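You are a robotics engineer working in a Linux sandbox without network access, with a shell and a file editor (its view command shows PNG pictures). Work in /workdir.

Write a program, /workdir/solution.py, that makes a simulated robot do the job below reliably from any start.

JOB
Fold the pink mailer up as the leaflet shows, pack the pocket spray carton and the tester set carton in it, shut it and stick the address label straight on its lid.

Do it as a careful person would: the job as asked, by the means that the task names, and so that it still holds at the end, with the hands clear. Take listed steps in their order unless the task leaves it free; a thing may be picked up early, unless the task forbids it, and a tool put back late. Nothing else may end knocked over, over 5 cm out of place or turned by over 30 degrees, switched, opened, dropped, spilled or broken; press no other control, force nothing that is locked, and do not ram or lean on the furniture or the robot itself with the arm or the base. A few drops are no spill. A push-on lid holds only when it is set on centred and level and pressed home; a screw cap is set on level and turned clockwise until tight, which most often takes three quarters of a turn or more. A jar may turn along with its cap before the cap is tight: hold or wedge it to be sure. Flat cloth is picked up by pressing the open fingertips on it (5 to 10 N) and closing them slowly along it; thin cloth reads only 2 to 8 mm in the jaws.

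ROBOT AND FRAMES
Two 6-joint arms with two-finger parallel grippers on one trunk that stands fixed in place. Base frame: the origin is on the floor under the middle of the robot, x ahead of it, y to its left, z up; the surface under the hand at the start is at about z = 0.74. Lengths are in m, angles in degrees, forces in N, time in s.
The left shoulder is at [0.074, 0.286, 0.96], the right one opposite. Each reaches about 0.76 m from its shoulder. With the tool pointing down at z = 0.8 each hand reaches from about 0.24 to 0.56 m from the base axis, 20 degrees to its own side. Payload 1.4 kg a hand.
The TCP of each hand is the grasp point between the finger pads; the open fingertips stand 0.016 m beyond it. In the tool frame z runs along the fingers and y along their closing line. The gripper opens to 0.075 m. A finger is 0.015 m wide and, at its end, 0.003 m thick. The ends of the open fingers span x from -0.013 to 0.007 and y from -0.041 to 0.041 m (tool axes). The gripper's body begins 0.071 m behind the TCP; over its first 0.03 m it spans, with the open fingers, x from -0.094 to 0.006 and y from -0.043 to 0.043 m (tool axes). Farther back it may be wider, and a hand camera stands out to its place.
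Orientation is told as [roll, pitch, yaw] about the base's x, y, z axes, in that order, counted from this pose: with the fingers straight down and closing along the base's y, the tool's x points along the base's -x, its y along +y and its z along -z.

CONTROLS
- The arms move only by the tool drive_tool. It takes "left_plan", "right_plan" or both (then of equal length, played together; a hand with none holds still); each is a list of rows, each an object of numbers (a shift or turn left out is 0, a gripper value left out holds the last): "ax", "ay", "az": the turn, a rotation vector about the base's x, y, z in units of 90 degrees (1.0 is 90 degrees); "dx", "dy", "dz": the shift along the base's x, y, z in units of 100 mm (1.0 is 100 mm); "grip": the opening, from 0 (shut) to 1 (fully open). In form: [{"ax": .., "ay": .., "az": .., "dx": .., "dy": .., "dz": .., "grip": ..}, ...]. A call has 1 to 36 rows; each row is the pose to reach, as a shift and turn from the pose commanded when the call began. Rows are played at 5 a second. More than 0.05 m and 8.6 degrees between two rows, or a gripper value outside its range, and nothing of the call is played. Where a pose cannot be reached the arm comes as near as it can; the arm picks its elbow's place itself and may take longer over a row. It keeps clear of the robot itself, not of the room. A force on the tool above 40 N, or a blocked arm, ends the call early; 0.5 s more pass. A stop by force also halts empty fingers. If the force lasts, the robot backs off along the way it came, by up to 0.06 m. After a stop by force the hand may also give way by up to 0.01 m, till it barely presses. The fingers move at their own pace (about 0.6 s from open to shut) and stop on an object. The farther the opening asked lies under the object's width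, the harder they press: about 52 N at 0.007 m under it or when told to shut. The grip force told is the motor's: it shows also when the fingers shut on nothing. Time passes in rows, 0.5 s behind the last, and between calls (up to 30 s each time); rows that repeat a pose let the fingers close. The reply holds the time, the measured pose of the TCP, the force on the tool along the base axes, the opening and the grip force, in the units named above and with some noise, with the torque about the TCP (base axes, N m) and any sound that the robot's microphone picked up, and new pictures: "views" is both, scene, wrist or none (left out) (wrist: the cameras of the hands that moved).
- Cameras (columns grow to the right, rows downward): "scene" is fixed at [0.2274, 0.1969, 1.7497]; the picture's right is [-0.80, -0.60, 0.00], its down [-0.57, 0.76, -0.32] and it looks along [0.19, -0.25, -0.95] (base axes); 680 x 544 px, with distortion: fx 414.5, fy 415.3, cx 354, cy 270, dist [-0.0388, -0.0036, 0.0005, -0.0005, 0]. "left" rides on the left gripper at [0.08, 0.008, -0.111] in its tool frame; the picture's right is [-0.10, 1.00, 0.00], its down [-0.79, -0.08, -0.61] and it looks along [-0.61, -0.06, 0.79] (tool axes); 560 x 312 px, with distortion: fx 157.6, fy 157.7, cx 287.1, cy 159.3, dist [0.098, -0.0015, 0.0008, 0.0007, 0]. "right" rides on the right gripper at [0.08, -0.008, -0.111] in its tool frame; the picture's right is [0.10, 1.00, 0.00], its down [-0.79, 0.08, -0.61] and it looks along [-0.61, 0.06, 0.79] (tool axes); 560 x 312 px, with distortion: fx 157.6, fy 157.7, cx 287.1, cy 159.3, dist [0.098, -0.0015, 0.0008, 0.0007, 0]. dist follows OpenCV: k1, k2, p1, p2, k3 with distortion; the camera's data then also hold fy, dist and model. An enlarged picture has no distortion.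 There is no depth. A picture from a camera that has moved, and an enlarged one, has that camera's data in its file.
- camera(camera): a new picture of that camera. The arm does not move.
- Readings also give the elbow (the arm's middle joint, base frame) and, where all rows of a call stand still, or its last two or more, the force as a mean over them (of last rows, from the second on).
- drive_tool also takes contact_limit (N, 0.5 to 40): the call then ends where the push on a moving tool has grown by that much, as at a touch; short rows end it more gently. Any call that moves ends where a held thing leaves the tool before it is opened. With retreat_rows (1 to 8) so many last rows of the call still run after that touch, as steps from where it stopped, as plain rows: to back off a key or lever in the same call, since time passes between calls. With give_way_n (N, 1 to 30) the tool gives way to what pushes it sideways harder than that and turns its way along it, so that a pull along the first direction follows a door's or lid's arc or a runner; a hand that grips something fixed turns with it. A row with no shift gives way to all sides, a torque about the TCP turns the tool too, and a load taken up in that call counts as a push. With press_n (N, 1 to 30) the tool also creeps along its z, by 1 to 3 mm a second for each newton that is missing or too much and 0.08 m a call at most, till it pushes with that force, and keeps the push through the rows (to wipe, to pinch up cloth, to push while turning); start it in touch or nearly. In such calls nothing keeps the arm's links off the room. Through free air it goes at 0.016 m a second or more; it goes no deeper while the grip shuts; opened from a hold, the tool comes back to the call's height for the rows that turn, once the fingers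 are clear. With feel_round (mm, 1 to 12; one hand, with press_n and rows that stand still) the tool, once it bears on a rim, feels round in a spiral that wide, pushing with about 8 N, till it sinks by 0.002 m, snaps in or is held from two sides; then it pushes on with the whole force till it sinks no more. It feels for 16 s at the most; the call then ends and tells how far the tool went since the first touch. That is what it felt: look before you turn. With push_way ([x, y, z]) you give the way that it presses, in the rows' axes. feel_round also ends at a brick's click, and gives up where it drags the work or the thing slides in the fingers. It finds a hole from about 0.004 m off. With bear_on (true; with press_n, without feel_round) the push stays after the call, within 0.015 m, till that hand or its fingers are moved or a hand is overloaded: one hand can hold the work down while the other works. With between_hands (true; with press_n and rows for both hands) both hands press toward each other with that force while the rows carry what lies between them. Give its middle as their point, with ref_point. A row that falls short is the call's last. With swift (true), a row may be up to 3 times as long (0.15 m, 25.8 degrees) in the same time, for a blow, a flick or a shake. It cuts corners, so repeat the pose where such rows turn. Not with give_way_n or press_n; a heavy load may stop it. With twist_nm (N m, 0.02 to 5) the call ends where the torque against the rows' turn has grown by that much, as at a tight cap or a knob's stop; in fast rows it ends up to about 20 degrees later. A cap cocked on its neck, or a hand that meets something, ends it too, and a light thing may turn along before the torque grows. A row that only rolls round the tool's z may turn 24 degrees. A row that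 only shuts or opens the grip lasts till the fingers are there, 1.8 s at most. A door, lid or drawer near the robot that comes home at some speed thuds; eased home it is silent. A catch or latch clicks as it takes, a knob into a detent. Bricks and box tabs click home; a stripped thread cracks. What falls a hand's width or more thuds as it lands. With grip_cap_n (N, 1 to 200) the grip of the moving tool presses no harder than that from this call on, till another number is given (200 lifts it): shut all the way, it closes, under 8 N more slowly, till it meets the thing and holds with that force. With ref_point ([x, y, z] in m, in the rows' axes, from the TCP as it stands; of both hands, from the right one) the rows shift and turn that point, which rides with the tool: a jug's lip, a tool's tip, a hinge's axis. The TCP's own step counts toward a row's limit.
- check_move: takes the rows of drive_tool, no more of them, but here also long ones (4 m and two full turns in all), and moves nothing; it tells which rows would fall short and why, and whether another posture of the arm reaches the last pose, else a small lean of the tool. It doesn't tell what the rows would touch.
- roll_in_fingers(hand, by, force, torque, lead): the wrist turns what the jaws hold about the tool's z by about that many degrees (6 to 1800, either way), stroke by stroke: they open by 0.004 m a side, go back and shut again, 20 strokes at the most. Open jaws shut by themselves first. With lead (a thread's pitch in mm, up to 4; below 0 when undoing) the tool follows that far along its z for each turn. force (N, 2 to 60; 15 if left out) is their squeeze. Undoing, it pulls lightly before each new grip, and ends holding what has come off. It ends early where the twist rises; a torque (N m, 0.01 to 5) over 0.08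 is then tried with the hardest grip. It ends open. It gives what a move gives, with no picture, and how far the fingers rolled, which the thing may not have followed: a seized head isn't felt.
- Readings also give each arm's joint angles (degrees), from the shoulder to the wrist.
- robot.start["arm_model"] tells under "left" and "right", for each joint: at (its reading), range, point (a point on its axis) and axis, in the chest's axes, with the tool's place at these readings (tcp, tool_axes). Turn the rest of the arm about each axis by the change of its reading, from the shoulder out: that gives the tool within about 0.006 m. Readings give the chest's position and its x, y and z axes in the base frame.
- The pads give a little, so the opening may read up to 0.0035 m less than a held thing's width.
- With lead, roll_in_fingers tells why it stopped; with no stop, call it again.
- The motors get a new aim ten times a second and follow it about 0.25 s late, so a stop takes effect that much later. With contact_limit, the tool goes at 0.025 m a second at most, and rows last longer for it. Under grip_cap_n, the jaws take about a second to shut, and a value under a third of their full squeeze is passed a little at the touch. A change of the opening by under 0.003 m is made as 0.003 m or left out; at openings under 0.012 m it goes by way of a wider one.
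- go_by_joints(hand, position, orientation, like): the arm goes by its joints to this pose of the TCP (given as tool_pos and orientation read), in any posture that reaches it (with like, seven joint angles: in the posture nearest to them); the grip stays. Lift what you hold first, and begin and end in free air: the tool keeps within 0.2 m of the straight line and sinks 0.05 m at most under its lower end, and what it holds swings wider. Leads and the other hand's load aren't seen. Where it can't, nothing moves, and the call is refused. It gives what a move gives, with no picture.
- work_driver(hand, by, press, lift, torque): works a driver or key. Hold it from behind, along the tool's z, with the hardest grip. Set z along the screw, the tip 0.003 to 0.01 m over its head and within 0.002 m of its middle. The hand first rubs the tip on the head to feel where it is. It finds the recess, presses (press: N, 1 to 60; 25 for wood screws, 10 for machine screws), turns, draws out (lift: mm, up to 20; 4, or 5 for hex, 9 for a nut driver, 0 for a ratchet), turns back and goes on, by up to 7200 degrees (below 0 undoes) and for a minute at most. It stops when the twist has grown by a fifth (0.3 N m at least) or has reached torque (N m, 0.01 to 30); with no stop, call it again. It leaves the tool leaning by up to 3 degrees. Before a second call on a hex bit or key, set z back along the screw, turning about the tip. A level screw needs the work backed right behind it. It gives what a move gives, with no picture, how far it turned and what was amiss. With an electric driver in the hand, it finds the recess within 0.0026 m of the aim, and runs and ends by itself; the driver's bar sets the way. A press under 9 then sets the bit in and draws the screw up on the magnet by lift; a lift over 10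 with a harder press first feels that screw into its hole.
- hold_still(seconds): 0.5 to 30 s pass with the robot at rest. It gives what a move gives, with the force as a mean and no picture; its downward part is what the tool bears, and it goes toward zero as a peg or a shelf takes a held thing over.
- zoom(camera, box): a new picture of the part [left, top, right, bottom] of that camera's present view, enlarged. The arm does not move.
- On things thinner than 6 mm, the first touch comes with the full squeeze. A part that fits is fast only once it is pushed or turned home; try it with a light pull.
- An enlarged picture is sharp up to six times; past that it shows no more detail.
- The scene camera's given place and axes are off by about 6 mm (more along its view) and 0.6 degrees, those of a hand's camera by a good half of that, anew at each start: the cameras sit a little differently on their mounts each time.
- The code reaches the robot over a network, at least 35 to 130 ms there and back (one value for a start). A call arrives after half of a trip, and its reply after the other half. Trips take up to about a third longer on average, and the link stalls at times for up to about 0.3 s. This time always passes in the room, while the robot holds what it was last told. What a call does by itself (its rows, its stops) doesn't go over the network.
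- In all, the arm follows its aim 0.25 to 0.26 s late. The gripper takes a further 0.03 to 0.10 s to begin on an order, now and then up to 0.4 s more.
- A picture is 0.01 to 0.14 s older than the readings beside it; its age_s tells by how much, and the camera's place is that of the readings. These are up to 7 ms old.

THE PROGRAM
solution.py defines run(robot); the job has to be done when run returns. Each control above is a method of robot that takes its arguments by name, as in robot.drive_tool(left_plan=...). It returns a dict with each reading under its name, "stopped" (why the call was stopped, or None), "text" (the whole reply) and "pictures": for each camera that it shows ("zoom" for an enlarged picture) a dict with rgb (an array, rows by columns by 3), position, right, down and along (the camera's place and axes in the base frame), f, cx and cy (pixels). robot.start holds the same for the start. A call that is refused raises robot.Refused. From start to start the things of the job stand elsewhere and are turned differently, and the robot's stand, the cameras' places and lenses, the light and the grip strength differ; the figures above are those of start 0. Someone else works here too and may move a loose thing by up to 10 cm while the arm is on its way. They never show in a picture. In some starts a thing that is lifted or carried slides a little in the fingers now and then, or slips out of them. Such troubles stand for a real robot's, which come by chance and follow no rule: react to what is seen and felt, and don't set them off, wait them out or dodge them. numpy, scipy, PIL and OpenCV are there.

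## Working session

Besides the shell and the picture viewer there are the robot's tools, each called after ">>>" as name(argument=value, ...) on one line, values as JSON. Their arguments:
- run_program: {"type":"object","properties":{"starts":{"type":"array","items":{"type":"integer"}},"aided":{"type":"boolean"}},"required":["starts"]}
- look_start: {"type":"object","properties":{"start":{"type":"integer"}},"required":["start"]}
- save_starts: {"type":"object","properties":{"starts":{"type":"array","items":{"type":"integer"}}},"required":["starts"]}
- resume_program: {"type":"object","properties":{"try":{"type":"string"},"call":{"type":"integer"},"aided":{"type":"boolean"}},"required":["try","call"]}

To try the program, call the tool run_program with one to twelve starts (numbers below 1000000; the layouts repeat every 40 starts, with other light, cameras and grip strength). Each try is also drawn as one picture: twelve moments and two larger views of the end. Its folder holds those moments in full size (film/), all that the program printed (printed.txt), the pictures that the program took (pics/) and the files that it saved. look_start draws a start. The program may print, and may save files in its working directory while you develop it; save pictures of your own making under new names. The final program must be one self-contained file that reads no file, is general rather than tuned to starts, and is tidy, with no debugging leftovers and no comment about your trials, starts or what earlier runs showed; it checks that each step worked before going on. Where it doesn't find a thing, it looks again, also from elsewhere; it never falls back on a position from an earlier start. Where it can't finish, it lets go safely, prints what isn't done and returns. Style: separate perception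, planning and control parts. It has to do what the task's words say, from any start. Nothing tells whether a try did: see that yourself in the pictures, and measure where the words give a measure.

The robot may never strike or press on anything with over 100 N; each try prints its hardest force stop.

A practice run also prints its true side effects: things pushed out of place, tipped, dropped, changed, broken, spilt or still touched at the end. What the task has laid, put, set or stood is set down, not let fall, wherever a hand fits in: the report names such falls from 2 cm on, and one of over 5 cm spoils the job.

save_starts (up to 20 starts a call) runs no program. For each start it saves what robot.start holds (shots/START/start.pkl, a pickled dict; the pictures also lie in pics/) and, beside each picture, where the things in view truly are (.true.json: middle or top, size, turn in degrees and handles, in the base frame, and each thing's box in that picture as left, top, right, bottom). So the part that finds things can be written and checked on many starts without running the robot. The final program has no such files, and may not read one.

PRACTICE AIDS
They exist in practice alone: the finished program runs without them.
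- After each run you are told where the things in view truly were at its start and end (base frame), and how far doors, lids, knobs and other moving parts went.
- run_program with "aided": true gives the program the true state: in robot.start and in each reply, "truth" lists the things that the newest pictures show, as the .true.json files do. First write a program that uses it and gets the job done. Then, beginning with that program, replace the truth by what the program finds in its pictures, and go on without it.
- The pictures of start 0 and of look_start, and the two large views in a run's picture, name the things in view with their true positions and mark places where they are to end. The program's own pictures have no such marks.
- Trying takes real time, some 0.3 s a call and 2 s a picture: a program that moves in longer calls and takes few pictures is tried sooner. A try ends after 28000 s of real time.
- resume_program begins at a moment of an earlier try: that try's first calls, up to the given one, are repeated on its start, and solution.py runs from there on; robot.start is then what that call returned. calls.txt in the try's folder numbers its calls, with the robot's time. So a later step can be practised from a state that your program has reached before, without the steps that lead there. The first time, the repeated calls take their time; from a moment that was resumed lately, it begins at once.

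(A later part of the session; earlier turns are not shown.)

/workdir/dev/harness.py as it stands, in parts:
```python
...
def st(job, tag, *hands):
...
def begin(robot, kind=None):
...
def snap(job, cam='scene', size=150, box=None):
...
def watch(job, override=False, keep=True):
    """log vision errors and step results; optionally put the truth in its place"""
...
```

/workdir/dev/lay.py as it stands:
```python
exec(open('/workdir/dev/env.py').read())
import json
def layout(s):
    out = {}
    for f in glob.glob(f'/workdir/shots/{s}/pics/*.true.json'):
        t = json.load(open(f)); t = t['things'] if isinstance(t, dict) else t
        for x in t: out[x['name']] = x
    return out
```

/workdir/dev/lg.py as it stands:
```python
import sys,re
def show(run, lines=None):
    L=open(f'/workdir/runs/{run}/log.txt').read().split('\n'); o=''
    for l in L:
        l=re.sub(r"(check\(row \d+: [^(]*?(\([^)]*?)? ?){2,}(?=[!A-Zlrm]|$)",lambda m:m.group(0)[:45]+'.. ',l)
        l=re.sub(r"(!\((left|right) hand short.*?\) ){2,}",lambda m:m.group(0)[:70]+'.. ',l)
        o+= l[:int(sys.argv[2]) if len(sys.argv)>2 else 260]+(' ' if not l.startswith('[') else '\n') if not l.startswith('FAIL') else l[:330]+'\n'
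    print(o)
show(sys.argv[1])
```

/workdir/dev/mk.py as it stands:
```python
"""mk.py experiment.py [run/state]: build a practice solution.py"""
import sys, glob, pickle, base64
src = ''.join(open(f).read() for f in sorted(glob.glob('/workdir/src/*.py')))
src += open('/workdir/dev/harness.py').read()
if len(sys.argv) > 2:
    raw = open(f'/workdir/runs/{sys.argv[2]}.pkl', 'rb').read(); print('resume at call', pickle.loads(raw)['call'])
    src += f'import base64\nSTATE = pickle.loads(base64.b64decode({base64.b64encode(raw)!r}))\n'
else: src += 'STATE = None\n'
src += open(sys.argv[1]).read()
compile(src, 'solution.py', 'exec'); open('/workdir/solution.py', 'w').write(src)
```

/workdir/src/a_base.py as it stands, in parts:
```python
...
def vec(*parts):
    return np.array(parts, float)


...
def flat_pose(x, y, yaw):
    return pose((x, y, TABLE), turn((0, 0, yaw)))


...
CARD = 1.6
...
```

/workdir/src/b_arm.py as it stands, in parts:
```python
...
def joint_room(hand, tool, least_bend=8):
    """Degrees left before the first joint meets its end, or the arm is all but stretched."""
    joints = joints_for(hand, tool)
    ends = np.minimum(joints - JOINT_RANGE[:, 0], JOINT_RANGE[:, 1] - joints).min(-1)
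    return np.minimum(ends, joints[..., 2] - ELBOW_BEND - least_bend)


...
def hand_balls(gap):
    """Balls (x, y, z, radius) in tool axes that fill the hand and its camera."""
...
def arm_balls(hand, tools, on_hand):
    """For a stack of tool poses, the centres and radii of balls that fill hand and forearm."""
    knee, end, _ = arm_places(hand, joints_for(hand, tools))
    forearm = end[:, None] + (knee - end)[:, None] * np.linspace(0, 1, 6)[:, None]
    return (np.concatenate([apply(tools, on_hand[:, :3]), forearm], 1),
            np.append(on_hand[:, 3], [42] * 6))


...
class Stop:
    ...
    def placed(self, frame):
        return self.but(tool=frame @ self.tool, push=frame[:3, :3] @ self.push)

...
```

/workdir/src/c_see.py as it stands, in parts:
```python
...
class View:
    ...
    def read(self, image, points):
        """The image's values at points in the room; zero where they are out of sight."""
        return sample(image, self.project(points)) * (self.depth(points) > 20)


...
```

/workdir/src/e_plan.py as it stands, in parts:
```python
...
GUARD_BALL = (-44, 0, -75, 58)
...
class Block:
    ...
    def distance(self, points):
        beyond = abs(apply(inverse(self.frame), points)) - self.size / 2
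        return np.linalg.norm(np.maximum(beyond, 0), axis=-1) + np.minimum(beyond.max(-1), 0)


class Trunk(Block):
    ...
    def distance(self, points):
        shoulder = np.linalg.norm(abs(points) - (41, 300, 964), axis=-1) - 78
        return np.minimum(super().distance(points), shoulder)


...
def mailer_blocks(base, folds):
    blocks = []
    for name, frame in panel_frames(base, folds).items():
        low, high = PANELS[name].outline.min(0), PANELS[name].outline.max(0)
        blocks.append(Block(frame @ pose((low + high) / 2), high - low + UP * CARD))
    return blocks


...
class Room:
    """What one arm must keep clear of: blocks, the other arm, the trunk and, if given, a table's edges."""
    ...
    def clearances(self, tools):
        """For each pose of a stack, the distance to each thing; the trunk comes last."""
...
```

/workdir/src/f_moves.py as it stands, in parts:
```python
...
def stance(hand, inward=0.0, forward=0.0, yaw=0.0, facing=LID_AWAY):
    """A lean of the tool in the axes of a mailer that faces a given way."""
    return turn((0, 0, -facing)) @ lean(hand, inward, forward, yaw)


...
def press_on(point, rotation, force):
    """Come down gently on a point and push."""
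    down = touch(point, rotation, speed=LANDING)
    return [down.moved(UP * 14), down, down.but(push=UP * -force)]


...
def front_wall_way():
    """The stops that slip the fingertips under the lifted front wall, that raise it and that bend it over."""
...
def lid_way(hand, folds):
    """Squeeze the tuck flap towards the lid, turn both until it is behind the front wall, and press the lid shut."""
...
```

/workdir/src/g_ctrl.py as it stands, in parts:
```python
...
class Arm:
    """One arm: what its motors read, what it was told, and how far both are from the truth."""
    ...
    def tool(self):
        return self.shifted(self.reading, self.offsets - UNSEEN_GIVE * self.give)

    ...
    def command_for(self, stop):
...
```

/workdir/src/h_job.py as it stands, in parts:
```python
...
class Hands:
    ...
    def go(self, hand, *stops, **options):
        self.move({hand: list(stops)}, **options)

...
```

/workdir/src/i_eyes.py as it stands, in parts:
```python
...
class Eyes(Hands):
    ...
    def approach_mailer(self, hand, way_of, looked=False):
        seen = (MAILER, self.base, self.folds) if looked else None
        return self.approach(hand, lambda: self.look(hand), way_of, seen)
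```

>>> run_program(starts=[3,4,10,11,12,15], aided=true)

```text
start 3: the program ran to its end; ended at 1029 s after 496 calls; force stops 0; side effects: none; picture: runs/115_start3/film.png
truly, at the start (base frame, m): pink mailer middle [0.496, -0.137, 0.741], turned -1.0 degrees; pocket spray carton middle [0.385, 0.206, 0.749], turned 97.0 degrees; pink mailer inside top [0.496, -0.133, 0.742], turned -1.0 degrees; tester set carton middle [0.631, 0.233, 0.748], turned -146.0 degrees; address label middle [0.431, -0.392, 0.815], turned -121.0 degrees; pink mailer left inner wall middle [0.316, -0.134, 0.741], turned to -0.0 degrees (shut 90.0, open 0.0); pink mailer left lid wing middle [0.4, 0.025, 0.741], turned to 0.0 degrees (shut 90.0, open 0.0); pink mailer left wall top middle [0.347, -0.135, 0.741], turned to -0.0 degrees (shut 90.0, open 0.0); pink mailer left outer wall middle [0.379, -0.135, 0.741], turned to -0.0 degrees (shut 90.0, open 0.0); pink mailer left back ear middle [0.39, -0.057, 0.741], turned to 0.0 degrees (shut 90.0, open 0.0); pink mailer left front ear middle [0.388, -0.214, 0.741], turned to -0.0 degrees (shut 90.0, open 0.0); pink mailer lid middle [0.498, 0.022, 0.741], turned to -0.0 degrees (shut 90.0, open 0.0); pink mailer tuck flap middle [0.499, 0.098, 0.741], turned to -0.0 degrees (shut 90.0, open 0.0); pink mailer front wall middle [0.494, -0.217, 0.741], turned to 0.0 degrees (shut 90.0, open 0.0); pink mailer back wall middle [0.497, -0.057, 0.741], turned to -0.0 degrees (shut 90.0, open 0.0); label feeder middle [0.468, -0.414, 0.777], turned -121.0 degrees
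truly, at the end (base frame, m): pink mailer middle [0.476, 0.017, 0.741], turned -101.0 degrees; pocket spray carton middle [0.466, 0.013, 0.751], turned 79.0 degrees; pink mailer inside top [0.48, 0.016, 0.742], turned -101.0 degrees; tester set carton middle [0.466, 0.016, 0.769], turned 79.0 degrees; address label middle [0.431, -0.392, 0.815], turned -121.0 degrees; label feeder middle [0.468, -0.414, 0.777], turned -121.0 degrees
truly, parts that move: pink mailer left inner wall turns from 90 (shut) to 0 (open) degrees: -0 at the start, -0 to 109 on the way, 93.3 at the end; pink mailer left lid wing turns from 90 (shut) to 0 (open) degrees: 0 at the start, -0.1 to 164.8 on the way, 97.6 at the end; pink mailer left wall top turns from 90 (shut) to 0 (open) degrees: -0 at the start, -0 to 91.2 on the way, 85.9 at the end; pink mailer left outer wall turns from 90 (shut) to 0 (open) degrees: -0 at the start, -0.2 to 90.3 on the way, 89.6 at the end; pink mailer left back ear turns from 90 (shut) to 0 (open) degrees: 0 at the start, -5.8 to 145.9 on the way, 89.5 at the end; pink mailer left front ear turns from 90 (shut) to 0 (open) degrees: -0 at the start, -13.5 to 136.7 on the way, 89.5 at the end; pink mailer lid turns from 90 (shut) to 0 (open) degrees: -0 at the start, -3.4 to 87.4 on the way, 54.4 at the end; pink mailer tuck flap turns from 90 (shut) to 0 (open) degrees: -0 at the start, -1.2 to 84.9 on the way, 40.9 at the end
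FAIL shut_lid l: the lid does not stay shut l<-1,-2,0> m<-3,-2,0 L56/54 w+90/102 T76/45> L=54 T=45
FAIL shut_lid l: the lid does not stay shut CLEAR@448(the lid does not stay shut) l<-1,-3,0> m<-3,-3,0 L55/54 w+92/102> i+=86 T=41
FAIL shut_lid l: the lid does not stay shut CLEAR@468(the lid does not stay shut) l<-2,-3,-0> m<-3,-2,-0 L55/54 w+92/102> t+=93
GAVE UP in step 20: the lid does not stay shut
END t=1029 L54 t-86 T41 sp(6,-9,180)z11 te(3,-10,180)z29 la(410,34,-20)z75

start 4: the program ran to its end; ended at 647 s after 477 calls; force stops 0; side effects: order box is still touched; order box back is still touched; picture: runs/115_start4/film.png
truly, at the start (base frame, m): pink mailer middle [0.289, 0.006, 0.741], turned -83.0 degrees; pocket spray carton middle [0.242, 0.289, 0.749], turned -132.0 degrees; pink mailer inside top [0.293, 0.006, 0.742], turned -83.0 degrees; tester set carton middle [0.52, 0.275, 0.748], turned 1.0 degrees; address label middle [0.23, -0.312, 0.815], turned -67.0 degrees; pink mailer right outer wall middle [0.303, -0.11, 0.741], turned to -0.0 degrees (shut 90.0, open 0.0); pink mailer right wall top middle [0.307, -0.142, 0.741], turned to -0.0 degrees (shut 90.0, open 0.0); pink mailer left inner wall middle [0.266, 0.184, 0.741], turned to 0.0 degrees (shut 90.0, open 0.0); pink mailer right inner wall middle [0.311, -0.173, 0.741], turned to -0.0 degrees (shut 90.0, open 0.0); pink mailer right back ear middle [0.38, -0.09, 0.741], turned to 0.0 degrees (shut 90.0, open 0.0); pink mailer left wall top middle [0.27, 0.153, 0.741], turned to -0.0 degrees (shut 90.0, open 0.0); pink mailer right front ear middle [0.224, -0.11, 0.741], turned to -0.0 degrees (shut 90.0, open 0.0); pink mailer left back ear middle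 [0.354, 0.121, 0.741], turned to 0.0 degrees (shut 90.0, open 0.0); pink mailer left outer wall middle [0.274, 0.121, 0.741], turned to -0.0 degrees (shut 90.0, open 0.0); pink mailer back wall middle [0.369, 0.016, 0.741], turned to -0.0 degrees (shut 90.0, open 0.0); pink mailer left lid wing middle [0.436, 0.124, 0.741], turned to 0.0 degrees (shut 90.0, open 0.0)
truly, at the end (base frame, m): pink mailer middle [0.355, -0.006, 0.741], turned 6.0 degrees; pocket spray carton middle [0.242, 0.289, 0.749], turned -132.0 degrees; pink mailer inside top [0.355, -0.002, 0.742], turned 6.0 degrees; tester set carton middle [0.52, 0.275, 0.748], turned 1.0 degrees; address label middle [0.23, -0.312, 0.815], turned -67.0 degrees; pink mailer back wall middle [0.347, 0.069, 0.757], turned to 33.0 degrees (shut 90.0, open 0.0); pink mailer left back ear middle [0.241, 0.056, 0.756], turned to -0.8 degrees (shut 90.0, open 0.0); pink mailer lid middle [0.339, 0.135, 0.8], turned to 0.0 degrees (shut 90.0, open 0.0); pink mailer front wall middle [0.361, -0.06, 0.77], turned to 84.7 degrees (shut 90.0, open 0.0); pink mailer left outer wall middle [0.239, -0.019, 0.742], turned to 0.6 degrees (shut 90.0, open 0.0); pink mailer left lid wing middle [0.241, 0.125, 0.801], turned to 0.2 degrees (shut 90.0, open 0.0); pink mailer right back ear middle [0.453, 0.08, 0.756], turned to -0.9 degrees (shut 90.0, open 0.0); pink mailer left front ear middle [0.255, -0.072, 0.769], turned to -0.6 degrees (shut 90.0, open 0.0); pink mailer left wall top middle [0.207, -0.023, 0.742], turned to -0.1 degrees (shut 90.0, open 0.0); pink mailer right outer wall middle [0.471, 0.007, 0.741], turned to 0.1 degrees (shut 90.0, open 0.0); pink mailer right lid wing middle [0.437, 0.147, 0.801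], turned to 0.4 degrees (shut 90.0, open 0.0)
truly, parts that move: pink mailer right outer wall turns from 90 (shut) to 0 (open) degrees: -0 at the start, -0.1 to 0.6 on the way, 0.1 at the end; pink mailer right wall top turns from 90 (shut) to 0 (open) degrees: -0 at the start, -0 to 1.2 on the way, 0.8 at the end; pink mailer left inner wall turns from 90 (shut) to 0 (open) degrees: 0 at the start, 0 to 0 on the way, 0 at the end; pink mailer right inner wall turns from 90 (shut) to 0 (open) degrees: -0 at the start, -0 to -0 on the way, -0 at the end; pink mailer right back ear turns from 90 (shut) to 0 (open) degrees: 0 at the start, -5.3 to 0.5 on the way, -0.9 at the end; pink mailer left wall top turns from 90 (shut) to 0 (open) degrees: -0 at the start, -0.1 to -0 on the way, -0.1 at the end; pink mailer right front ear turns from 90 (shut) to 0 (open) degrees: -0 at the start, -13.8 to 0.6 on the way, -0.7 at the end; pink mailer left back ear turns from 90 (shut) to 0 (open) degrees: 0 at the start, -5.3 to 0.3 on the way, -0.8 at the end
aise_back_wall: the back wall does not stand r<-4,-0,0> l<-2,0,-0> CLEAR@115(the fingers missed the card) m<-0,-0,-0 B-1/0> 
FAIL raise_back_wall: the back wall does not stand CLEAR@129(the back wall does not stand) r<-3,-1,-0> l<-2,-0,-0> CLEAR@149(the fingers missed the card) m<-0,-0,-0 B0/-0> 
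FAIL raise_front_wall: a hand was stopped on its way l<4,-1,0> r<-3,1,1> !(left hand short: row 2 (row 2: BOdy; sh) B=76 F=85
FAIL raise_front_wall: a hand was stopped on its way CLEAR@233(a hand was stopped on its way) !(left hand short: row 2 (row 2: BOdy; sh) check(row 1: BO 0.022) check(row 1: BO 0.018) check(row 1: BO 0.022) check(row 1: BO 0.018) check(row 1: BO 0.022) !(left hand short: row 1 (row 1: BOdy; sh) check(row 1: BO 0.024) check(row 1: BO 0.02) check(row 1: BO 0.024) check(row 1: BO 0.02) check(row 1: BO 0.024) !(left hand short: row 1 (row 1: BOdy; sh) check(row 1: BO 0.02) check(row 1: BO 0.024) !(left hand short: row 1 (row 1: BOdy; sh) LOST CLEAR@286(a hand was stopped on its way) !(left hand short: row 2 (row 2: BOdy; sh) check(row 1: BO 0.024) check(row 1: BO 0.02) check(row 1: BO 0.024) check(row 1: BO 0.02) !(left hand short: row 1 (row 1: BOdy; sh) check(row 1: BO 0.024) check(row 1: BO 0.019) check(row 1: BO 0.024) check(row 1: BO 0.019) !(left hand short: row 1 (row 1: BOdy; sh) check(row 1: BO 0.024) check(row 1: BO 0.02) check(row 1: BO 0.024) check(row 1: BO 0.02) !(left hand short: row 1 (row 1: BOdy; sh) B=52 L=-2
FAIL raise_front_wall: a hand was stopped on its way CLEAR@336(a hand was stopped on its way) !(left hand short: row 2 (row 2: BOdy; sh) check(row 1: BO 0.023) !(left hand short: row 1 (row 1: BOdy; sh) check(row 1: BO 0.023) !(left hand short: row 1 (row 1: BOdy; sh) check(row 1: BO 0.019) check(row 1: BO 0.023) !(left hand short: row 1 (row 1: BOdy; sh) LOST CLEAR@387(a hand was stopped on its way) !(left hand short: row 2 (row 2: BOdy; sh) check(row 1: BO 0.023) check(row 1: BO 0.019) check(row 1: BO 0.023) check(row 1: BO 0.019) !(left hand short: row 1 (row 1: BOdy; sh) check(row 1: BO 0.022) check(row 1: BO 0.018) check(row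 1: BO 0.022) check(row 1: BO 0.018) !(left hand short: row 1 (row 1: BOdy; sh) check(row 1: BO 0.022) check(row 1: BO 0.018) check(row 1: BO 0.022) check(row 1: BO 0.018) !(left hand short: row 1 (row 1: BOdy; sh) B=34
GAVE UP in step 5: a hand was stopped on its way
END t=647 B33 be+-1 be--1 F85 fe+-1 fe--1 i+-0 i-0 L0 o+0 o-1 t+1 t--0 T0 sp(-82,305,-138)z9 te(193,262,-5)z8 la(-156,-291,-73)z75

start 10: the program ran to its end; ended at 1085 s after 516 calls; force stops 1, the hardest at 40 N; side effects: none; picture: runs/115_start10/film.png
truly, at the start (base frame, m): pink mailer middle [0.519, 0.053, 0.741], turned 161.0 degrees; pocket spray carton middle [0.397, 0.32, 0.749], turned -111.0 degrees; pink mailer inside top [0.518, 0.049, 0.742], turned 161.0 degrees; tester set carton middle [0.558, 0.33, 0.748], turned -47.0 degrees; address label middle [0.433, -0.325, 0.815], turned -90.0 degrees; pink mailer right lid wing middle [0.374, -0.067, 0.741], turned to 0.0 degrees (shut 90.0, open 0.0); pink mailer right inner wall middle [0.349, 0.111, 0.741], turned to -0.0 degrees (shut 90.0, open 0.0); pink mailer right back ear middle [0.393, 0.013, 0.741], turned to 0.0 degrees (shut 90.0, open 0.0); pink mailer right wall top middle [0.378, 0.101, 0.741], turned to -0.0 degrees (shut 90.0, open 0.0); pink mailer tuck flap middle [0.443, -0.17, 0.741], turned to -0.0 degrees (shut 90.0, open 0.0); pink mailer right outer wall middle [0.409, 0.091, 0.741], turned to -0.0 degrees (shut 90.0, open 0.0); pink mailer lid middle [0.467, -0.098, 0.741], turned to -0.0 degrees (shut 90.0, open 0.0); pink mailer right front ear middle [0.444, 0.162, 0.741], turned to -0.0 degrees (shut 90.0, open 0.0); pink mailer back wall middle [0.493, -0.023, 0.741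], turned to -0.0 degrees (shut 90.0, open 0.0); label feeder middle [0.476, -0.325, 0.777], turned -90.0 degrees; pink mailer front wall middle [0.545, 0.129, 0.741], turned to 0.0 degrees (shut 90.0, open 0.0)
truly, at the end (base frame, m): pink mailer middle [0.412, -0.017, 0.741], turned -88.0 degrees; address label middle [0.417, -0.036, 0.799], turned -88.0 degrees; label feeder middle [0.476, -0.325, 0.777], turned -90.0 degrees; pink mailer right wall top middle [0.415, -0.102, 0.8], turned to 81.8 degrees (shut 90.0, open 0.0); pink mailer right front ear middle [0.386, -0.103, 0.769], turned to 89.4 degrees (shut 90.0, open 0.0); pink mailer right outer wall middle [0.415, -0.104, 0.771], turned to 89.6 degrees (shut 90.0, open 0.0); pink mailer right inner wall middle [0.415, -0.098, 0.772], turned to 97.4 degrees (shut 90.0, open 0.0)
truly, parts that move: pink mailer right lid wing turns from 90 (shut) to 0 (open) degrees: 0 at the start, 0 to 163.9 on the way, 97 at the end; pink mailer right inner wall turns from 90 (shut) to 0 (open) degrees: -0 at the start, -0 to 109.5 on the way, 97.4 at the end; pink mailer right back ear turns from 90 (shut) to 0 (open) degrees: 0 at the start, -6.7 to 149.5 on the way, 89.5 at the end; pink mailer right wall top turns from 90 (shut) to 0 (open) degrees: -0 at the start, -0.2 to 89.9 on the way, 81.8 at the end; pink mailer tuck flap turns from 90 (shut) to 0 (open) degrees: -0 at the start, -2.2 to 114.1 on the way, 88.1 at the end; pink mailer right outer wall turns from 90 (shut) to 0 (open) degrees: -0 at the start, -0.1 to 89.9 on the way, 89.6 at the end; pink mailer lid turns from 90 (shut) to 0 (open) degrees: -0 at the start, -4.1 to 91.5 on the way, 91.5 at the end; pink mailer right front ear turns from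 90 (shut) to 0 (open) degrees: -0 at the start, -12 to 140.2 on the way, 89.4 at the end
FAIL lay_out_blank: a hand was stopped on its way la<5,-9,0> sp<-0,1,0> te<1,0,-1> la<5,-9,0> !!STOP@37(stopped in row 36 (right hand): the force on the tool passed its limit) 
END t=1085 i+97 t+82 sp(3,-3,-175)z11 te(7,-9,2)z29 la(19,4,0)z59

start 11: the program ran to its end; ended at 546 s after 438 calls; force stops 0; side effects: order box is still touched; order box back is still touched; picture: runs/115_start11/film.png
truly, at the start (base frame, m): pink mailer middle [0.407, -0.054, 0.741], turned 8.0 degrees; pocket spray carton middle [0.256, 0.326, 0.749], turned 38.0 degrees; pink mailer inside top [0.406, -0.05, 0.742], turned 8.0 degrees; tester set carton middle [0.409, 0.368, 0.748], turned -105.0 degrees; address label middle [0.333, -0.275, 0.815], turned -90.0 degrees; pink mailer left front ear middle [0.313, -0.148, 0.741], turned to -0.0 degrees (shut 90.0, open 0.0); pink mailer left outer wall middle [0.292, -0.071, 0.741], turned to -0.0 degrees (shut 90.0, open 0.0); pink mailer left wall top middle [0.26, -0.076, 0.741], turned to -0.0 degrees (shut 90.0, open 0.0); label feeder middle [0.376, -0.275, 0.777], turned -90.0 degrees; pink mailer left inner wall middle [0.229, -0.08, 0.741], turned to -0.0 degrees (shut 90.0, open 0.0); pink mailer front wall middle [0.419, -0.133, 0.741], turned to -0.0 degrees (shut 90.0, open 0.0); pink mailer left back ear middle [0.29, 0.009, 0.741], turned to 0.0 degrees (shut 90.0, open 0.0); pink mailer left lid wing middle [0.286, 0.09, 0.741], turned to 0.0 degrees (shut 90.0, open 0.0); pink mailer tuck flap middle [0.373, 0.179, 0.741], turned to -0.0 degrees (shut 90.0, open 0.0); pink mailer lid middle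 [0.384, 0.104, 0.741], turned to -0.0 degrees (shut 90.0, open 0.0); pink mailer back wall middle [0.395, 0.026, 0.741], turned to -0.0 degrees (shut 90.0, open 0.0)
truly, at the end (base frame, m): pink mailer middle [0.371, 0.037, 0.741], turned 8.0 degrees; pocket spray carton middle [0.256, 0.326, 0.749], turned 38.0 degrees; pink mailer inside top [0.371, 0.041, 0.742], turned 8.0 degrees; tester set carton middle [0.409, 0.368, 0.748], turned -105.0 degrees; address label middle [0.333, -0.275, 0.815], turned -90.0 degrees; pink mailer back wall middle [0.361, 0.108, 0.762], turned to 46.0 degrees (shut 90.0, open 0.0); pink mailer left back ear middle [0.256, 0.093, 0.761], turned to -0.8 degrees (shut 90.0, open 0.0); pink mailer left outer wall middle [0.256, 0.021, 0.741], turned to 0.4 degrees (shut 90.0, open 0.0); pink mailer lid middle [0.354, 0.163, 0.819], turned to -0.3 degrees (shut 90.0, open 0.0); pink mailer front wall middle [0.381, -0.035, 0.76], turned to 41.6 degrees (shut 90.0, open 0.0); pink mailer left lid wing middle [0.256, 0.15, 0.819], turned to 0.2 degrees (shut 90.0, open 0.0); pink mailer right back ear middle [0.467, 0.122, 0.761], turned to -0.8 degrees (shut 90.0, open 0.0); pink mailer left wall top middle [0.224, 0.017, 0.742], turned to -0.0 degrees (shut 90.0, open 0.0); pink mailer left front ear middle [0.275, -0.049, 0.76], turned to 0.2 degrees (shut 90.0, open 0.0); pink mailer right outer wall middle [0.487, 0.053, 0.741], turned to 0.1 degrees (shut 90.0, open 0.0); pink mailer right lid wing middle [0.452, 0.176, 0.82], turned to 0.5 degrees (shut 90.0, open 0.0)
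truly, parts that move: pink mailer left front ear turns from 90 (shut) to 0 (open) degrees: -0 at the start, -0 to 0.3 on the way, 0.2 at the end; pink mailer left outer wall turns from 90 (shut) to 0 (open) degrees: -0 at the start, -0 to 0.5 on the way, 0.4 at the end; pink mailer left wall top turns from 90 (shut) to 0 (open) degrees: -0 at the start, -0 to -0 on the way, -0 at the end; pink mailer left inner wall turns from 90 (shut) to 0 (open) degrees: -0 at the start, -0 to -0 on the way, 0 at the end; pink mailer front wall turns from 90 (shut) to 0 (open) degrees: -0 at the start, -0 to 55 on the way, 41.6 at the end; pink mailer left back ear turns from 90 (shut) to 0 (open) degrees: 0 at the start, -9.7 to 0.3 on the way, -0.8 at the end; pink mailer left lid wing turns from 90 (shut) to 0 (open) degrees: 0 at the start, 0 to 0.3 on the way, 0.2 at the end; pink mailer tuck flap turns from 90 (shut) to 0 (open) degrees: -0 at the start, -0.2 to 2.7 on the way, 0.6 at the end
ft hand short: row 1 (row 1: BOdy; sh) check(row 1: BO 0.024) check(row 1: BO 0.02) !(left hand short: row 1 (row 1: BOdy; sh) check(row 1: BO 0.024) check(row 1: BO 0.021) !(left hand short: row 1 (row 1: BOdy; sh) B=76 F=42
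FAIL raise_front_wall: a hand was stopped on its way CLEAR@196(a hand was stopped on its way) !(left hand short: row 2 (row 2: BOdy; sh) check(row 1: BO 0.024) check(row 1: BO 0.021) !(left hand short: row 1 (row 1: BOdy; sh) check(row 1: BO 0.023) check(row 1: BO 0.02) !(left hand short: row 1 (row 1: BOdy; sh) check(row 1: BO 0.024) check(row 1: BO 0.02) !(left hand short: row 1 (row 1: BOdy; sh) LOST CLEAR@247(a hand was stopped on its way) !(left hand short: row 2 (row 2: BOdy; sh) check(row 1: BO 0.019) check(row 1: BO 0.022) check(row 1: BO 0.019) check(row 1: BO 0.022) check(row 1: BO 0.019) check(row 1: BO 0.022) !(left hand short: row 1 (row 1: BOdy; sh) check(row 1: BO 0.02) check(row 1: BO 0.024) check(row 1: BO 0.02) check(row 1: BO 0.024) check(row 1: BO 0.02) check(row 1: BO 0.024) !(left hand short: row 1 (row 1: BOdy; sh) check(row 1: BO 0.019) check(row 1: BO 0.023) check(row 1: BO 0.019) check(row 1: BO 0.023) check(row 1: BO 0.019) check(row 1: BO 0.023) !(left hand short: row 1 (row 1: BOdy; sh) 
FAIL raise_front_wall: a hand was stopped on its way CLEAR@297(a hand was stopped on its way) !(left hand short: row 2 (row 2: BOdy; sh) check(row 1: BO 0.023) check(row 1: BO 0.019) check(row 1: BO 0.023) check(row 1: BO 0.019) !(left hand short: row 1 (row 1: BOdy; sh) check(row 1: BO 0.023) check(row 1: BO 0.019) check(row 1: BO 0.023) check(row 1: BO 0.019) !(left hand short: row 1 (row 1: BOdy; sh) check(row 1: BO 0.023) check(row 1: BO 0.019) check(row 1: BO 0.023) check(row 1: BO 0.019) check(row 1: BO 0.023) !(left hand short: row 1 (row 1: BOdy; sh) LOST CLEAR@348(a hand was stopped on its way) !(left hand short: row 2 (row 2: BOdy; sh) check(row 1: BO 0.023) check(row 1: BO 0.019) check(row 1: BO 0.023) check(row 1: BO 0.019) !(left hand short: row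 1 (row 1: BOdy; sh) check(row 1: BO 0.023) check(row 1: BO 0.019) check(row 1: BO 0.023) check(row 1: BO 0.019) !(left hand short: row 1 (row 1: BOdy; sh) check(row 1: BO 0.019) check(row 1: BO 0.023) check(row 1: BO 0.019) check(row 1: BO 0.023) !(left hand short: row 1 (row 1: BOdy; sh) B=54
GAVE UP in step 5: a hand was stopped on its way
END t=546 B46 be+-1 be--1 F42 fe+0 fe-0 i+-0 i-0 L-0 o+0 o-0 t+-0 t--0 T1 sp(-74,302,30)z9 te(84,322,-113)z8 la(-81,-304,-98)z75

start 12: the program ran to its end; ended at 1085 s after 504 calls; force stops 0; side effects: none; picture: runs/115_start12/film.png
truly, at the start (base frame, m): pink mailer middle [0.447, 0.026, 0.741], turned -68.0 degrees; pocket spray carton middle [0.4, 0.293, 0.749], turned 7.0 degrees; pink mailer inside top [0.451, 0.027, 0.742], turned -68.0 degrees; tester set carton middle [0.5, 0.311, 0.748], turned -100.0 degrees; address label middle [0.527, -0.339, 0.815], turned -74.0 degrees; pink mailer right front ear middle [0.413, -0.102, 0.741], turned to -0.0 degrees (shut 90.0, open 0.0); pink mailer front wall middle [0.372, -0.004, 0.741], turned to 0.0 degrees (shut 90.0, open 0.0); pink mailer right outer wall middle [0.49, -0.082, 0.741], turned to -0.0 degrees (shut 90.0, open 0.0); pink mailer left front ear middle [0.334, 0.096, 0.741], turned to -0.0 degrees (shut 90.0, open 0.0); pink mailer right wall top middle [0.502, -0.112, 0.741], turned to -0.0 degrees (shut 90.0, open 0.0); pink mailer right inner wall middle [0.513, -0.141, 0.741], turned to -0.0 degrees (shut 90.0, open 0.0); pink mailer left inner wall middle [0.38, 0.193, 0.741], turned to -0.0 degrees (shut 90.0, open 0.0); pink mailer left wall top middle [0.392, 0.164, 0.741], turned to -0.0 degrees (shut 90.0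, open 0.0); pink mailer left outer wall middle [0.404, 0.134, 0.741], turned to -0.0 degrees (shut 90.0, open 0.0); pink mailer right back ear middle [0.56, -0.044, 0.741], turned to 0.0 degrees (shut 90.0, open 0.0); pink mailer back wall middle [0.522, 0.056, 0.741], turned to -0.0 degrees (shut 90.0, open 0.0)
truly, at the end (base frame, m): pink mailer middle [0.473, 0.014, 0.741], turned -99.0 degrees; pink mailer inside top [0.477, 0.014, 0.742], turned -99.0 degrees; tester set carton middle [0.461, 0.016, 0.769], turned 82.0 degrees; address label middle [0.527, -0.339, 0.815], turned -74.0 degrees; label feeder middle [0.568, -0.327, 0.777], turned -74.0 degrees
truly, parts that move: pink mailer right front ear turns from 90 (shut) to 0 (open) degrees: -0 at the start, -12.6 to 141.5 on the way, 89.5 at the end; pink mailer front wall turns from 90 (shut) to 0 (open) degrees: 0 at the start, 0 to 142.3 on the way, 90.9 at the end; pink mailer right outer wall turns from 90 (shut) to 0 (open) degrees: -0 at the start, -0 to 90.4 on the way, 89.6 at the end; pink mailer left front ear turns from 90 (shut) to 0 (open) degrees: -0 at the start, -12.6 to 139.4 on the way, 89.5 at the end; pink mailer right wall top turns from 90 (shut) to 0 (open) degrees: -0 at the start, -0.1 to 94.9 on the way, 93.5 at the end; pink mailer right inner wall turns from 90 (shut) to 0 (open) degrees: -0 at the start, -0.1 to 108.7 on the way, 85.8 at the end; pink mailer left inner wall turns from 90 (shut) to 0 (open) degrees: -0 at the start, -0.1 to 109 on the way, 95.7 at the end; pink mailer left wall top turns from 90 (shut) to 0 (open) degrees: -0 at the start, -0.2 to 84 on the way, 83.5 at the end
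FAIL shut_lid l: the lid does not stay shut l<-1,-3,-0 w+107/96> m<-2,-3,0 L57/54 w-90/102 T74/45> F=91 L=54 T=45
FAIL shut_lid l: the lid does not stay shut CLEAR@456(the lid does not stay shut) l<-1,-3,-0> m<-2,-3,0 L54/54 w-90/102> T=43
FAIL shut_lid l: the lid does not stay shut CLEAR@476(the lid does not stay shut) l<-2,-3,-0> m<-3,-3,1 L53/54 w-92/102 T59/42> 
GAVE UP in step 20: the lid does not stay shut
END t=1085 i+86 i-96 L54 t-84 T42 sp(1,-8,1)z11 te(-0,-12,-179)z29 la(340,109,25)z75

start 15: the program ran to its end; ended at 1142 s after 531 calls; force stops 0; side effects: none; picture: runs/115_start15/film.png
truly, at the start (base frame, m): pink mailer middle [0.356, 0.013, 0.741], turned -105.0 degrees; pocket spray carton middle [0.317, 0.301, 0.749], turned 79.0 degrees; pink mailer inside top [0.36, 0.012, 0.742], turned -105.0 degrees; tester set carton middle [0.447, 0.301, 0.748], turned 22.0 degrees; address label middle [0.32, -0.312, 0.815], turned -104.0 degrees; pink mailer right outer wall middle [0.326, -0.1, 0.741], turned to -0.0 degrees (shut 90.0, open 0.0); pink mailer right wall top middle [0.318, -0.131, 0.741], turned to -0.0 degrees (shut 90.0, open 0.0); pink mailer right front ear middle [0.253, -0.07, 0.741], turned to -0.0 degrees (shut 90.0, open 0.0); pink mailer right inner wall middle [0.31, -0.161, 0.741], turned to -0.0 degrees (shut 90.0, open 0.0); pink mailer right back ear middle [0.405, -0.11, 0.741], turned to 0.0 degrees (shut 90.0, open 0.0); pink mailer front wall middle [0.279, 0.033, 0.741], turned to 0.0 degrees (shut 90.0, open 0.0); pink mailer back wall middle [0.434, -0.008, 0.741], turned to -0.0 degrees (shut 90.0, open 0.0); pink mailer right lid wing middle [0.486, -0.124, 0.741], turned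 to 0.0 degrees (shut 90.0, open 0.0); pink mailer left inner wall middle [0.402, 0.187, 0.741], turned to -0.0 degrees (shut 90.0, open 0.0); pink mailer left wall top middle [0.394, 0.156, 0.741], turned to -0.0 degrees (shut 90.0, open 0.0); pink mailer left front ear middle [0.307, 0.136, 0.741], turned to -0.0 degrees (shut 90.0, open 0.0)
truly, at the end (base frame, m): pink mailer middle [0.418, -0.021, 0.741], turned -89.0 degrees; pink mailer inside top [0.422, -0.021, 0.742], turned -89.0 degrees; address label middle [0.414, -0.036, 0.799], turned -88.0 degrees; label feeder middle [0.362, -0.322, 0.777], turned -104.0 degrees; pink mailer right wall top middle [0.42, -0.105, 0.8], turned to 83.7 degrees (shut 90.0, open 0.0); pink mailer right front ear middle [0.391, -0.106, 0.769], turned to 89.4 degrees (shut 90.0, open 0.0)
truly, parts that move: pink mailer right outer wall turns from 90 (shut) to 0 (open) degrees: -0 at the start, -0.1 to 90.1 on the way, 89.6 at the end; pink mailer right wall top turns from 90 (shut) to 0 (open) degrees: -0 at the start, -0 to 91.3 on the way, 83.7 at the end; pink mailer right front ear turns from 90 (shut) to 0 (open) degrees: -0 at the start, -13.6 to 139.8 on the way, 89.4 at the end; pink mailer right inner wall turns from 90 (shut) to 0 (open) degrees: -0 at the start, -0 to 109.1 on the way, 95.6 at the end; pink mailer right back ear turns from 90 (shut) to 0 (open) degrees: 0 at the start, -6.8 to 151.6 on the way, 89.5 at the end; pink mailer front wall turns from 90 (shut) to 0 (open) degrees: 0 at the start, 0 to 142.7 on the way, 89.4 at the end; pink mailer back wall turns from 90 (shut) to 0 (open) degrees: -0 at the start, -0.2 to 139.4 on the way, 91 at the end; pink mailer right lid wing turns from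 90 (shut) to 0 (open) degrees: 0 at the start, 0 to 169.2 on the way, 100.3 at the end
END t=1141 i+96 i-84 t+84 t-95 sp(-2,-4,1)z11 te(-4,-9,1)z29 la(15,-4,1)z59
```

```bash
cd /workdir && python dev/lg.py 115_start11 260 | head -4;  python dev/lg.py 115_start4 260 | sed -n '1p;4,5p'; python dev/lg.py 115_start10 260 | sed -n '1,2p'; for s in 3 12 10 15; do python dev/lg.py 115_start$s 260 | grep "tuck"; done; sed -n '/^def watch/,/^def verdict/p' dev/harness.py | cut -c1-200; sed -n 12,38p dev/harness.py | cut -c1-220 | tail -12
```

```text
calibrate  lay_out_blank(372,25,7) la<3,-7,-0> sp<3,-0,-0> te<-1,2,-1> la<3,-7,-0>  calibrate  [s3 88]
raise_back_wall r<-4,2,0> l<-3,-1,-0> m<-0,0,-0 B82/82> B=82 [s4 118]
FAIL raise_front_wall: a hand was stopped on its way l<1,0,0> r<-3,3,0> !(left hand short: row 11 (row 11: BOdy; ) CLEAR@149(a hand was stoppe.. check(row 1: BO 0.024) check(row 1: .. BO 0.02) !(left hand short: row 1 (row 1: BOdy; sh) check(row 1: BO 0.024) chec.. check(row 1: BO 0.024) check(row 1: .. BO 0.021) !(left hand sho
FAIL raise_front_wall: a hand was stopped on its way CLEAR@196(a hand was stopped on its way) !(left hand short: row 2 (row 2: BOdy; sh) check(row 1: BO 0.024) chec.. check(row 1: BO 0.023) check(row 1: .. BO 0.02) !(left hand short: row 1 (row 1: BOdy; sh) check(row 1: BO 0.024) chec.. LOST CLEAR@247(a hand was stopped on its w
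calibrate  lay_out_blank(371,-12,6) la<-1,-9,-0> sp<-1,0,1> te<0,0,1> la<-1,-9,-0>  calibrate  [s3 100]
raise_back_wall CLEAR@163(the back wall does not stand) r<-3,-0,-0> l<-2,0,-0> m<0,-0,0 B80/80> B=80 [s4 198]
FAIL raise_front_wall: a hand was stopped on its way l<4,-1,0> r<-3,1,1> !(left hand short: row 2 (row 2: BOdy; sh) B=76 F=85
calibrate  FAIL lay_out_blank: a hand was stopped on its way la<5,-9,0> sp<-0,1,0> te<1,0,-1> la<5,-9,0> !!STOP@37(stopped in row 36 (right hand): the force on the tool passed its limit) 
put_aside spray CLEAR@37(a hand was stopped on its way) sp<-2,-2,-0> MOVED sp<-2,-1,-1> sp<-2,-1,-1>  lay_out_blank(429,-36,4)  calibrate  [s3 131]
bring r tuck(390,15,-90) r<0,-2,-0>  [s16 388]
fold_tuck l m<-3,-2,0 T45/38> B=91 T=38 [s19 433]
bring r tuck(390,15,-90) r<1,-2,0>  [s16 389]
fold_tuck l m<-3,-2,-0 T40/38> B=91 T=38 [s19 441]
bring r tuck(375,-15,-90) r<1,-3,-1> MOVED r<3,-2,-1> L=3 T=-2 [s16 411]
fold_tuck l m<-2,-2,-0 T40/40> B=91 T=40 [s19 456]
bring r tuck(375,-15,-90) r<0,-3,1> B=91 L=4 T=-3 [s16 426]
fold_tuck l m<-3,0,1 T45/38> F=90 T=38 [s19 478]
def watch(job, override=False, keep=True):
    """log vision errors and step results; optionally put the truth in its place"""
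    aided = LAST.get('truth') is not None; last = []; out = OUT; G = globals()
    def calls(): return job.rig.robot.n + (STATE['call'] if STATE else 0)
    def flush(show=False):
        o = []
        for x in out:
            x = x.replace("the arm would meet the robot's bo", 'BO').replace('the arm would meet the other arm', 'OTHER')
            key = re.sub(r'row \d+', '', x)[:22]
            if not (o and x[:1] in 'c!' and key == o[-1][0]): o.append((key, x))
        log(' '.join(x for _, x in o), show); out.clear()
    def wrap_method(name, f): g = getattr(job, name); setattr(job, name, lambda *a, **k: f(g, *a, **k))
    def mview(g, *a, **k):
        v = g(*a, **k); last[:] = [v]; LAST['before'] = (job.base, dict(job.folds)); return v
    def dump(tag, v=None, **more):
        v = v or (last and last[0])
        if aided: job.rig.robot.camera(camera='scene')
        if not (keep and v): return
        pickle.dump(dict(tag=tag, rgb=v.rgb, frame=v.frame, focal=v.focal, centre=v.centre, dist=v.distortion, clear=v.clear, hand=v.hand, gains=job.rig.gains[v.hand or 'scene'], before=LAST.get('befo
                         got=(job.base, dict(job.folds)), base=true_base() if aided else job.base, folds=dict(KNOWN), **more), open(f'view{calls():04d}.pkl', 'wb'))
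    def look(g, hand):
        try: r = g(hand)
        except Failure as e: out.append('LOST'); dump(('look',)); raise
        dump(('look',)); out.append(hand[0] + verr(job))
        if override: job.base = true_base(); job.folds.update(KNOWN)
        return MAILER, job.base, job.folds
    def measure(g, hand, creases, angles, *a):
        g(hand, creases, angles, *a); dump(('measure', creases, angles)); out.append('m' + (verr(job, creases[:1]) or f'{job.folds[creases[0]]:.0f}'))
        if override: job.base = true_base(); job.folds.update(KNOWN)
    def thing_error(name, place):
        if aided and TRUE_NAMES[name] in SEEN:
            e = inverse(true_place(TRUE_NAMES[name])) @ place; out.append(f'{name[:2]}<{e[0,3]:.0f},{e[1,3]:.0f},{wrap(yaw_of(e), 180):.0f}>')
    def look_at(g, name): r = g(name); thing_error(name, r[1]); return r
    def look_at_lid(g): r = g(); thing_error('label', r[1]); out.append('on' + P(inverse(job.base) @ r[1])); return r
    def find_things(g):
        g()
        for n in SHAPES: thing_error(n, job.places[n])
    def stand_clear(g):
        if sys.exc_info()[0] is Failure:
            out.append(f'CLEAR@{calls()}({sys.exc_info()[1]})')
            if OPT.get('snap_fail', True) and len(SNAPS) < 12 and job.base is not None: snap(job)
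        g()
    def insist(g, step, *a, **k):
        def logged(*a):
            tag = ' '.join([step.__name__] + [x[0] if x in HANDS else x for x in a if isinstance(x, str)])
            try: r = step(*a)
            except Failure as e:
                out.insert(0, f'FAIL {tag}: {e}'); out.append(angles()); flush(True)
                if OPT.get('stop'): snap(job); raise SystemExit
                raise
            if step.__name__ == 'calibrate' and aided: set_gauge(job)
            out.insert(0, tag + (P(job.base) if step.__name__ in ('lay_out_blank', 'bring') else '')); out.append(angles()); flush(); return r
        return g(logged, *a, **k)
    for n, f in dict(mailer_view=mview, look=look, measure=measure, look_at=look_at, look_at_lid=look_at_lid, find_things=find_things, insist=insist, stand_clear=stand_clear).items(): wrap_method(n, f
    moved = G['was_moved']
    def was_moved(views, shape, base, folds={}):
        r = moved(views, shape, base, folds)
        if r: out.append('MOVED'); dump(('moved', shape.colour), views[0], place=base)
        return r and not override
    G['was_moved'] = was_moved
    return out
def verdict(job):
    def __getattr__(s, name):
        def call(**kw):
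            r = getattr(s.robot, name)(**kw); s.n += 1
            absorb(r.get('truth') or None)
            if 'time_s' in r: LAST['t'] = r['time_s']
            ex = [l for l in r['text'].split('\n') if l and not l.startswith(('left_', 'right_', 'chest', 'time_s', 'left joints', 'right joints', 'truth', 'stops so far'))]
            if r.get('stopped'): OUT.append(f'!!STOP@{s.n + (STATE["call"] if STATE else 0)}(' + r['stopped'][:70] + ')')
            elif name == 'check_move':
                if 'short' in r['text']: OUT.append('check(' + r['text'][r['text'].find('(') + 1:][:40] + f' {missed_by(r["text"])})'); open('checks.txt', 'a').write(r['text'] + '\n')
            elif ex and name not in ('camera', 'zoom'): OUT.append('!(' + ';'.join(e.replace('out of reach, approached as far as the arm can', 'short')[:70] for e in ex) + ')')
            return r
        return call
```

```bash
cd /workdir && cat > /tmp/t.py <<'EOF'
exec(open('/workdir/dev/state.py').read())
arm=Arm('left'); ra=Arm('right')
under,rise,bend=front_wall_way()
for fw,inw,u in ((42,-11,-15),(30,-11,-15),(20,-11,-15),(20,-5,-25),(10,-5,-25),(20,0,-25)):
    o=f'f{fw} i{inw} u{u}:'
    for x,y in ((355,0),(372,25),(390,0),(420,-60)):
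        b=flat_pose(x,y,6)
        s=press_on(vec(u,36,CARD+1),stance('left',inw,fw,facing=0),18)[-1].placed(b)
        c=arm.command_for(s)
        tr=Room('left',hand_balls(0),[]).clearances(np.array([s.tool,c]))[:,0]
        oth=min(Room('left',hand_balls(0),[],arm_balls('right',ra.command_for(r.placed(b))[None],np.vstack([GUARD_BALL,hand_balls(0)]))).clearances(c[None])[0,0] for r in bend)
        centres,radii=arm_balls('left',s.tool[None],hand_balls(0))
        lid=min((k.distance(centres[0])-radii).min() for k in mailer_blocks(b,{'back':76,'front':90})[2:5])
        o+=f'  tr{tr[0]:.0f}/{tr[1]:.0f} o{oth:.0f} lid{lid:.0f} j{joint_room("left",c[None],24)[0]:.0f}'
    print(o)
EOF
python /tmp/t.py; grep -h -m2 "short" runs/115_start11/checks.txt | cut -c1-500; sed -n '30,38p' runs/115_start10/calls.txt
```

```text
f42 i-11 u-15:  tr2/-37 o47 lid4 j57  tr19/-24 o49 lid4 j52  tr37/-8 o49 lid4 j58  tr67/22 o46 lid4 j55
f30 i-11 u-15:  tr15/-14 o27 lid8 j62  tr32/0 o29 lid8 j61  tr50/17 o27 lid8 j60  tr80/47 o23 lid8 j43
f20 i-11 u-15:  tr30/11 o8 lid9 j54  tr47/26 o9 lid9 j57  tr65/43 o8 lid9 j52  tr95/73 o4 lid9 j31
f20 i-5 u-25:  tr19/-4 o30 lid0 j61  tr36/11 o31 lid0 j61  tr54/28 o31 lid0 j58  tr84/58 o27 lid0 j43
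f10 i-5 u-25:  tr38/24 o12 lid1 j54  tr55/40 o12 lid1 j56  tr73/58 o11 lid1 j51  tr103/87 o8 lid1 j31
f20 i0 u-25:  tr18/-9 o45 lid-8 j58  tr35/6 o45 lid-8 j56  tr53/23 o45 lid-8 j63  tr83/52 o41 lid-8 j51
left hand would fall short: row 1, 2, 3, 4, 5, 6, 7, 8, 9, 10, 11, 12, 13, 14, 15, 16, 17, 18, 19, 20, 21, 22, 23, 24, 25, 26, 27, 28 (row 1: the arm would meet the robot's body; short by 0.024 m and 0.0 degrees; another posture of the arm reaches the last pose)
left hand would fall short: row 1, 2, 3, 4, 5, 6, 7, 8, 9, 10, 11, 12, 13, 14, 15, 16, 17, 18, 19, 20, 21, 22, 23, 24, 25, 26, 27, 28, 29 (row 1: the arm would meet the robot's body; short by 0.024 m and 0.0 degrees; another posture of the arm reaches the last pose)
30 48.4 s camera
31 49.2 s camera
32 64.4 s check_move
33 68.5 s drive_tool
34 68.8 s check_move
35 74.8 s drive_tool
36 78.0 s drive_tool
37 86.2 s drive_tool
38 86.3 s zoom
```

```bash
cd /workdir && cat > dev/x2.py <<'EOF'
def run(robot):
    job = begin(robot); watch(job); OPT['stop'] = True
    hand = 'left'
    way = job.approach_mailer(hand, lambda: lid_way(hand, job.folds))
    for k, s in enumerate(way[:9], 1):
        job.go(hand, s, grip_cap_n=10)
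        if k > 1: st(job, str(k), hand)
        if k in (2, 3, 4, 5, 6, 7): snap(job, size=100)
EOF
python dev/mk.py dev/x2.py 115_start3/s19
```

```text
resume at call 433
```

>>> resume_program(try="115_start3", call=433, aided=true)

```text
start 3: the program ran to its end; ended at 919 s after 40 calls; force stops 0; side effects: order box lid is still touched; order box flap is still touched; picture: runs/116_start3/film.png
truly, at the start (base frame, m): pink mailer middle [0.496, -0.137, 0.741], turned -1.0 degrees; pocket spray carton middle [0.385, 0.206, 0.749], turned 97.0 degrees; pink mailer inside top [0.496, -0.133, 0.742], turned -1.0 degrees; tester set carton middle [0.631, 0.233, 0.748], turned -146.0 degrees; address label middle [0.431, -0.392, 0.815], turned -121.0 degrees; pink mailer left inner wall middle [0.316, -0.134, 0.741], turned to -0.0 degrees (shut 90.0, open 0.0); pink mailer left lid wing middle [0.4, 0.025, 0.741], turned to 0.0 degrees (shut 90.0, open 0.0); pink mailer left wall top middle [0.347, -0.135, 0.741], turned to -0.0 degrees (shut 90.0, open 0.0); pink mailer left outer wall middle [0.379, -0.135, 0.741], turned to -0.0 degrees (shut 90.0, open 0.0); pink mailer left back ear middle [0.39, -0.057, 0.741], turned to 0.0 degrees (shut 90.0, open 0.0); pink mailer left front ear middle [0.388, -0.214, 0.741], turned to -0.0 degrees (shut 90.0, open 0.0); pink mailer lid middle [0.498, 0.022, 0.741], turned to -0.0 degrees (shut 90.0, open 0.0); pink mailer tuck flap middle [0.499, 0.098, 0.741], turned to -0.0 degrees (shut 90.0, open 0.0); pink mailer front wall middle [0.494, -0.217, 0.741], turned to 0.0 degrees (shut 90.0, open 0.0); pink mailer back wall middle [0.497, -0.057, 0.741], turned to -0.0 degrees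 (shut 90.0, open 0.0); label feeder middle [0.468, -0.414, 0.777], turned -121.0 degrees
truly, at the end (base frame, m): pink mailer middle [0.416, 0.019, 0.741], turned -87.0 degrees; pocket spray carton middle [0.412, 0.014, 0.751], turned 93.0 degrees; tester set carton middle [0.41, 0.018, 0.769], turned 93.0 degrees; address label middle [0.431, -0.392, 0.815], turned -121.0 degrees; pink mailer tuck flap middle [0.381, 0.017, 0.843], turned to 106.9 degrees (shut 90.0, open 0.0); pink mailer lid middle [0.429, 0.02, 0.833], turned to 46.9 degrees (shut 90.0, open 0.0); pink mailer left lid wing middle [0.411, 0.093, 0.818], turned to 97.8 degrees (shut 90.0, open 0.0); pink mailer right lid wing middle [0.418, -0.054, 0.818], turned to 102.2 degrees (shut 90.0, open 0.0); pink mailer front wall middle [0.365, 0.017, 0.77], turned to 89.8 degrees (shut 90.0, open 0.0); pink mailer left wall top middle [0.412, 0.104, 0.8], turned to 86.1 degrees (shut 90.0, open 0.0); pink mailer right wall top middle [0.42, -0.065, 0.8], turned to 94.0 degrees (shut 90.0, open 0.0); pink mailer back wall middle [0.467, 0.022, 0.771], turned to 91.1 degrees (shut 90.0, open 0.0); pink mailer left inner wall middle [0.412, 0.1, 0.772], turned to 93.1 degrees (shut 90.0, open 0.0); pink mailer left front ear middle [0.383, 0.102, 0.769], turned to 89.4 degrees (shut 90.0, open 0.0); pink mailer left outer wall middle [0.412, 0.106, 0.771], turned to 89.5 degrees (shut 90.0, open 0.0); pink mailer right inner wall middle [0.42, -0.062, 0.771], turned to 85.3 degrees (shut 90.0, open 0.0)
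truly, parts that move: pink mailer left inner wall turns from 90 (shut) to 0 (open) degrees: -0 at the start, -0 to 109 on the way, 93.1 at the end; pink mailer left lid wing turns from 90 (shut) to 0 (open) degrees: 0 at the start, -0.1 to 164.8 on the way, 97.8 at the end; pink mailer left wall top turns from 90 (shut) to 0 (open) degrees: -0 at the start, -0 to 91.2 on the way, 86.1 at the end; pink mailer left outer wall turns from 90 (shut) to 0 (open) degrees: -0 at the start, -0.2 to 90.3 on the way, 89.5 at the end; pink mailer left back ear turns from 90 (shut) to 0 (open) degrees: 0 at the start, -5.8 to 145.9 on the way, 89.5 at the end; pink mailer left front ear turns from 90 (shut) to 0 (open) degrees: -0 at the start, -13.5 to 136.7 on the way, 89.4 at the end; pink mailer lid turns from 90 (shut) to 0 (open) degrees: -0 at the start, -3.4 to 46.9 on the way, 46.9 at the end; pink mailer tuck flap turns from 90 (shut) to 0 (open) degrees: -0 at the start, -1.2 to 107.1 on the way, 106.9 at the end
2: l[-2 55 194] lag[-1 -3 1] F[-1 -1 0] g68 box[1 2 0]y-0 
3: l[-3 48 183] lag[0 -3 0] F[0 -1 -1] g68 box[1 2 0]y-0 L=8 T=44
4: l[-5 41 165] lag[2 -3 1] F[0 0 -4] g69 box[1 2 0]y-0 L=11 T=66
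5: l[-4 29 150] lag[1 0 0] F[0 1 -4] g66 box[1 2 0]y-0 L=16 T=84
6: l[-5 11 134] lag[2 1 2] F[0 1 -4] g45 box[1 5 0]y-0 L=24 T=100
7: l[-5 5 127] lag[2 9 -2] F[0 0 -5] g36 box[1 6 0]y-0 L=28 T=106
8: l[-4 -5 116] lag[1 9 1] F[0 0 -3] g35 box[1 6 0]y-0 L=38 T=107
9: l[-3 -10 106] lag[0 6 3] F[-1 0 -3] g35 box[3 8 0]y-0 L=47
```

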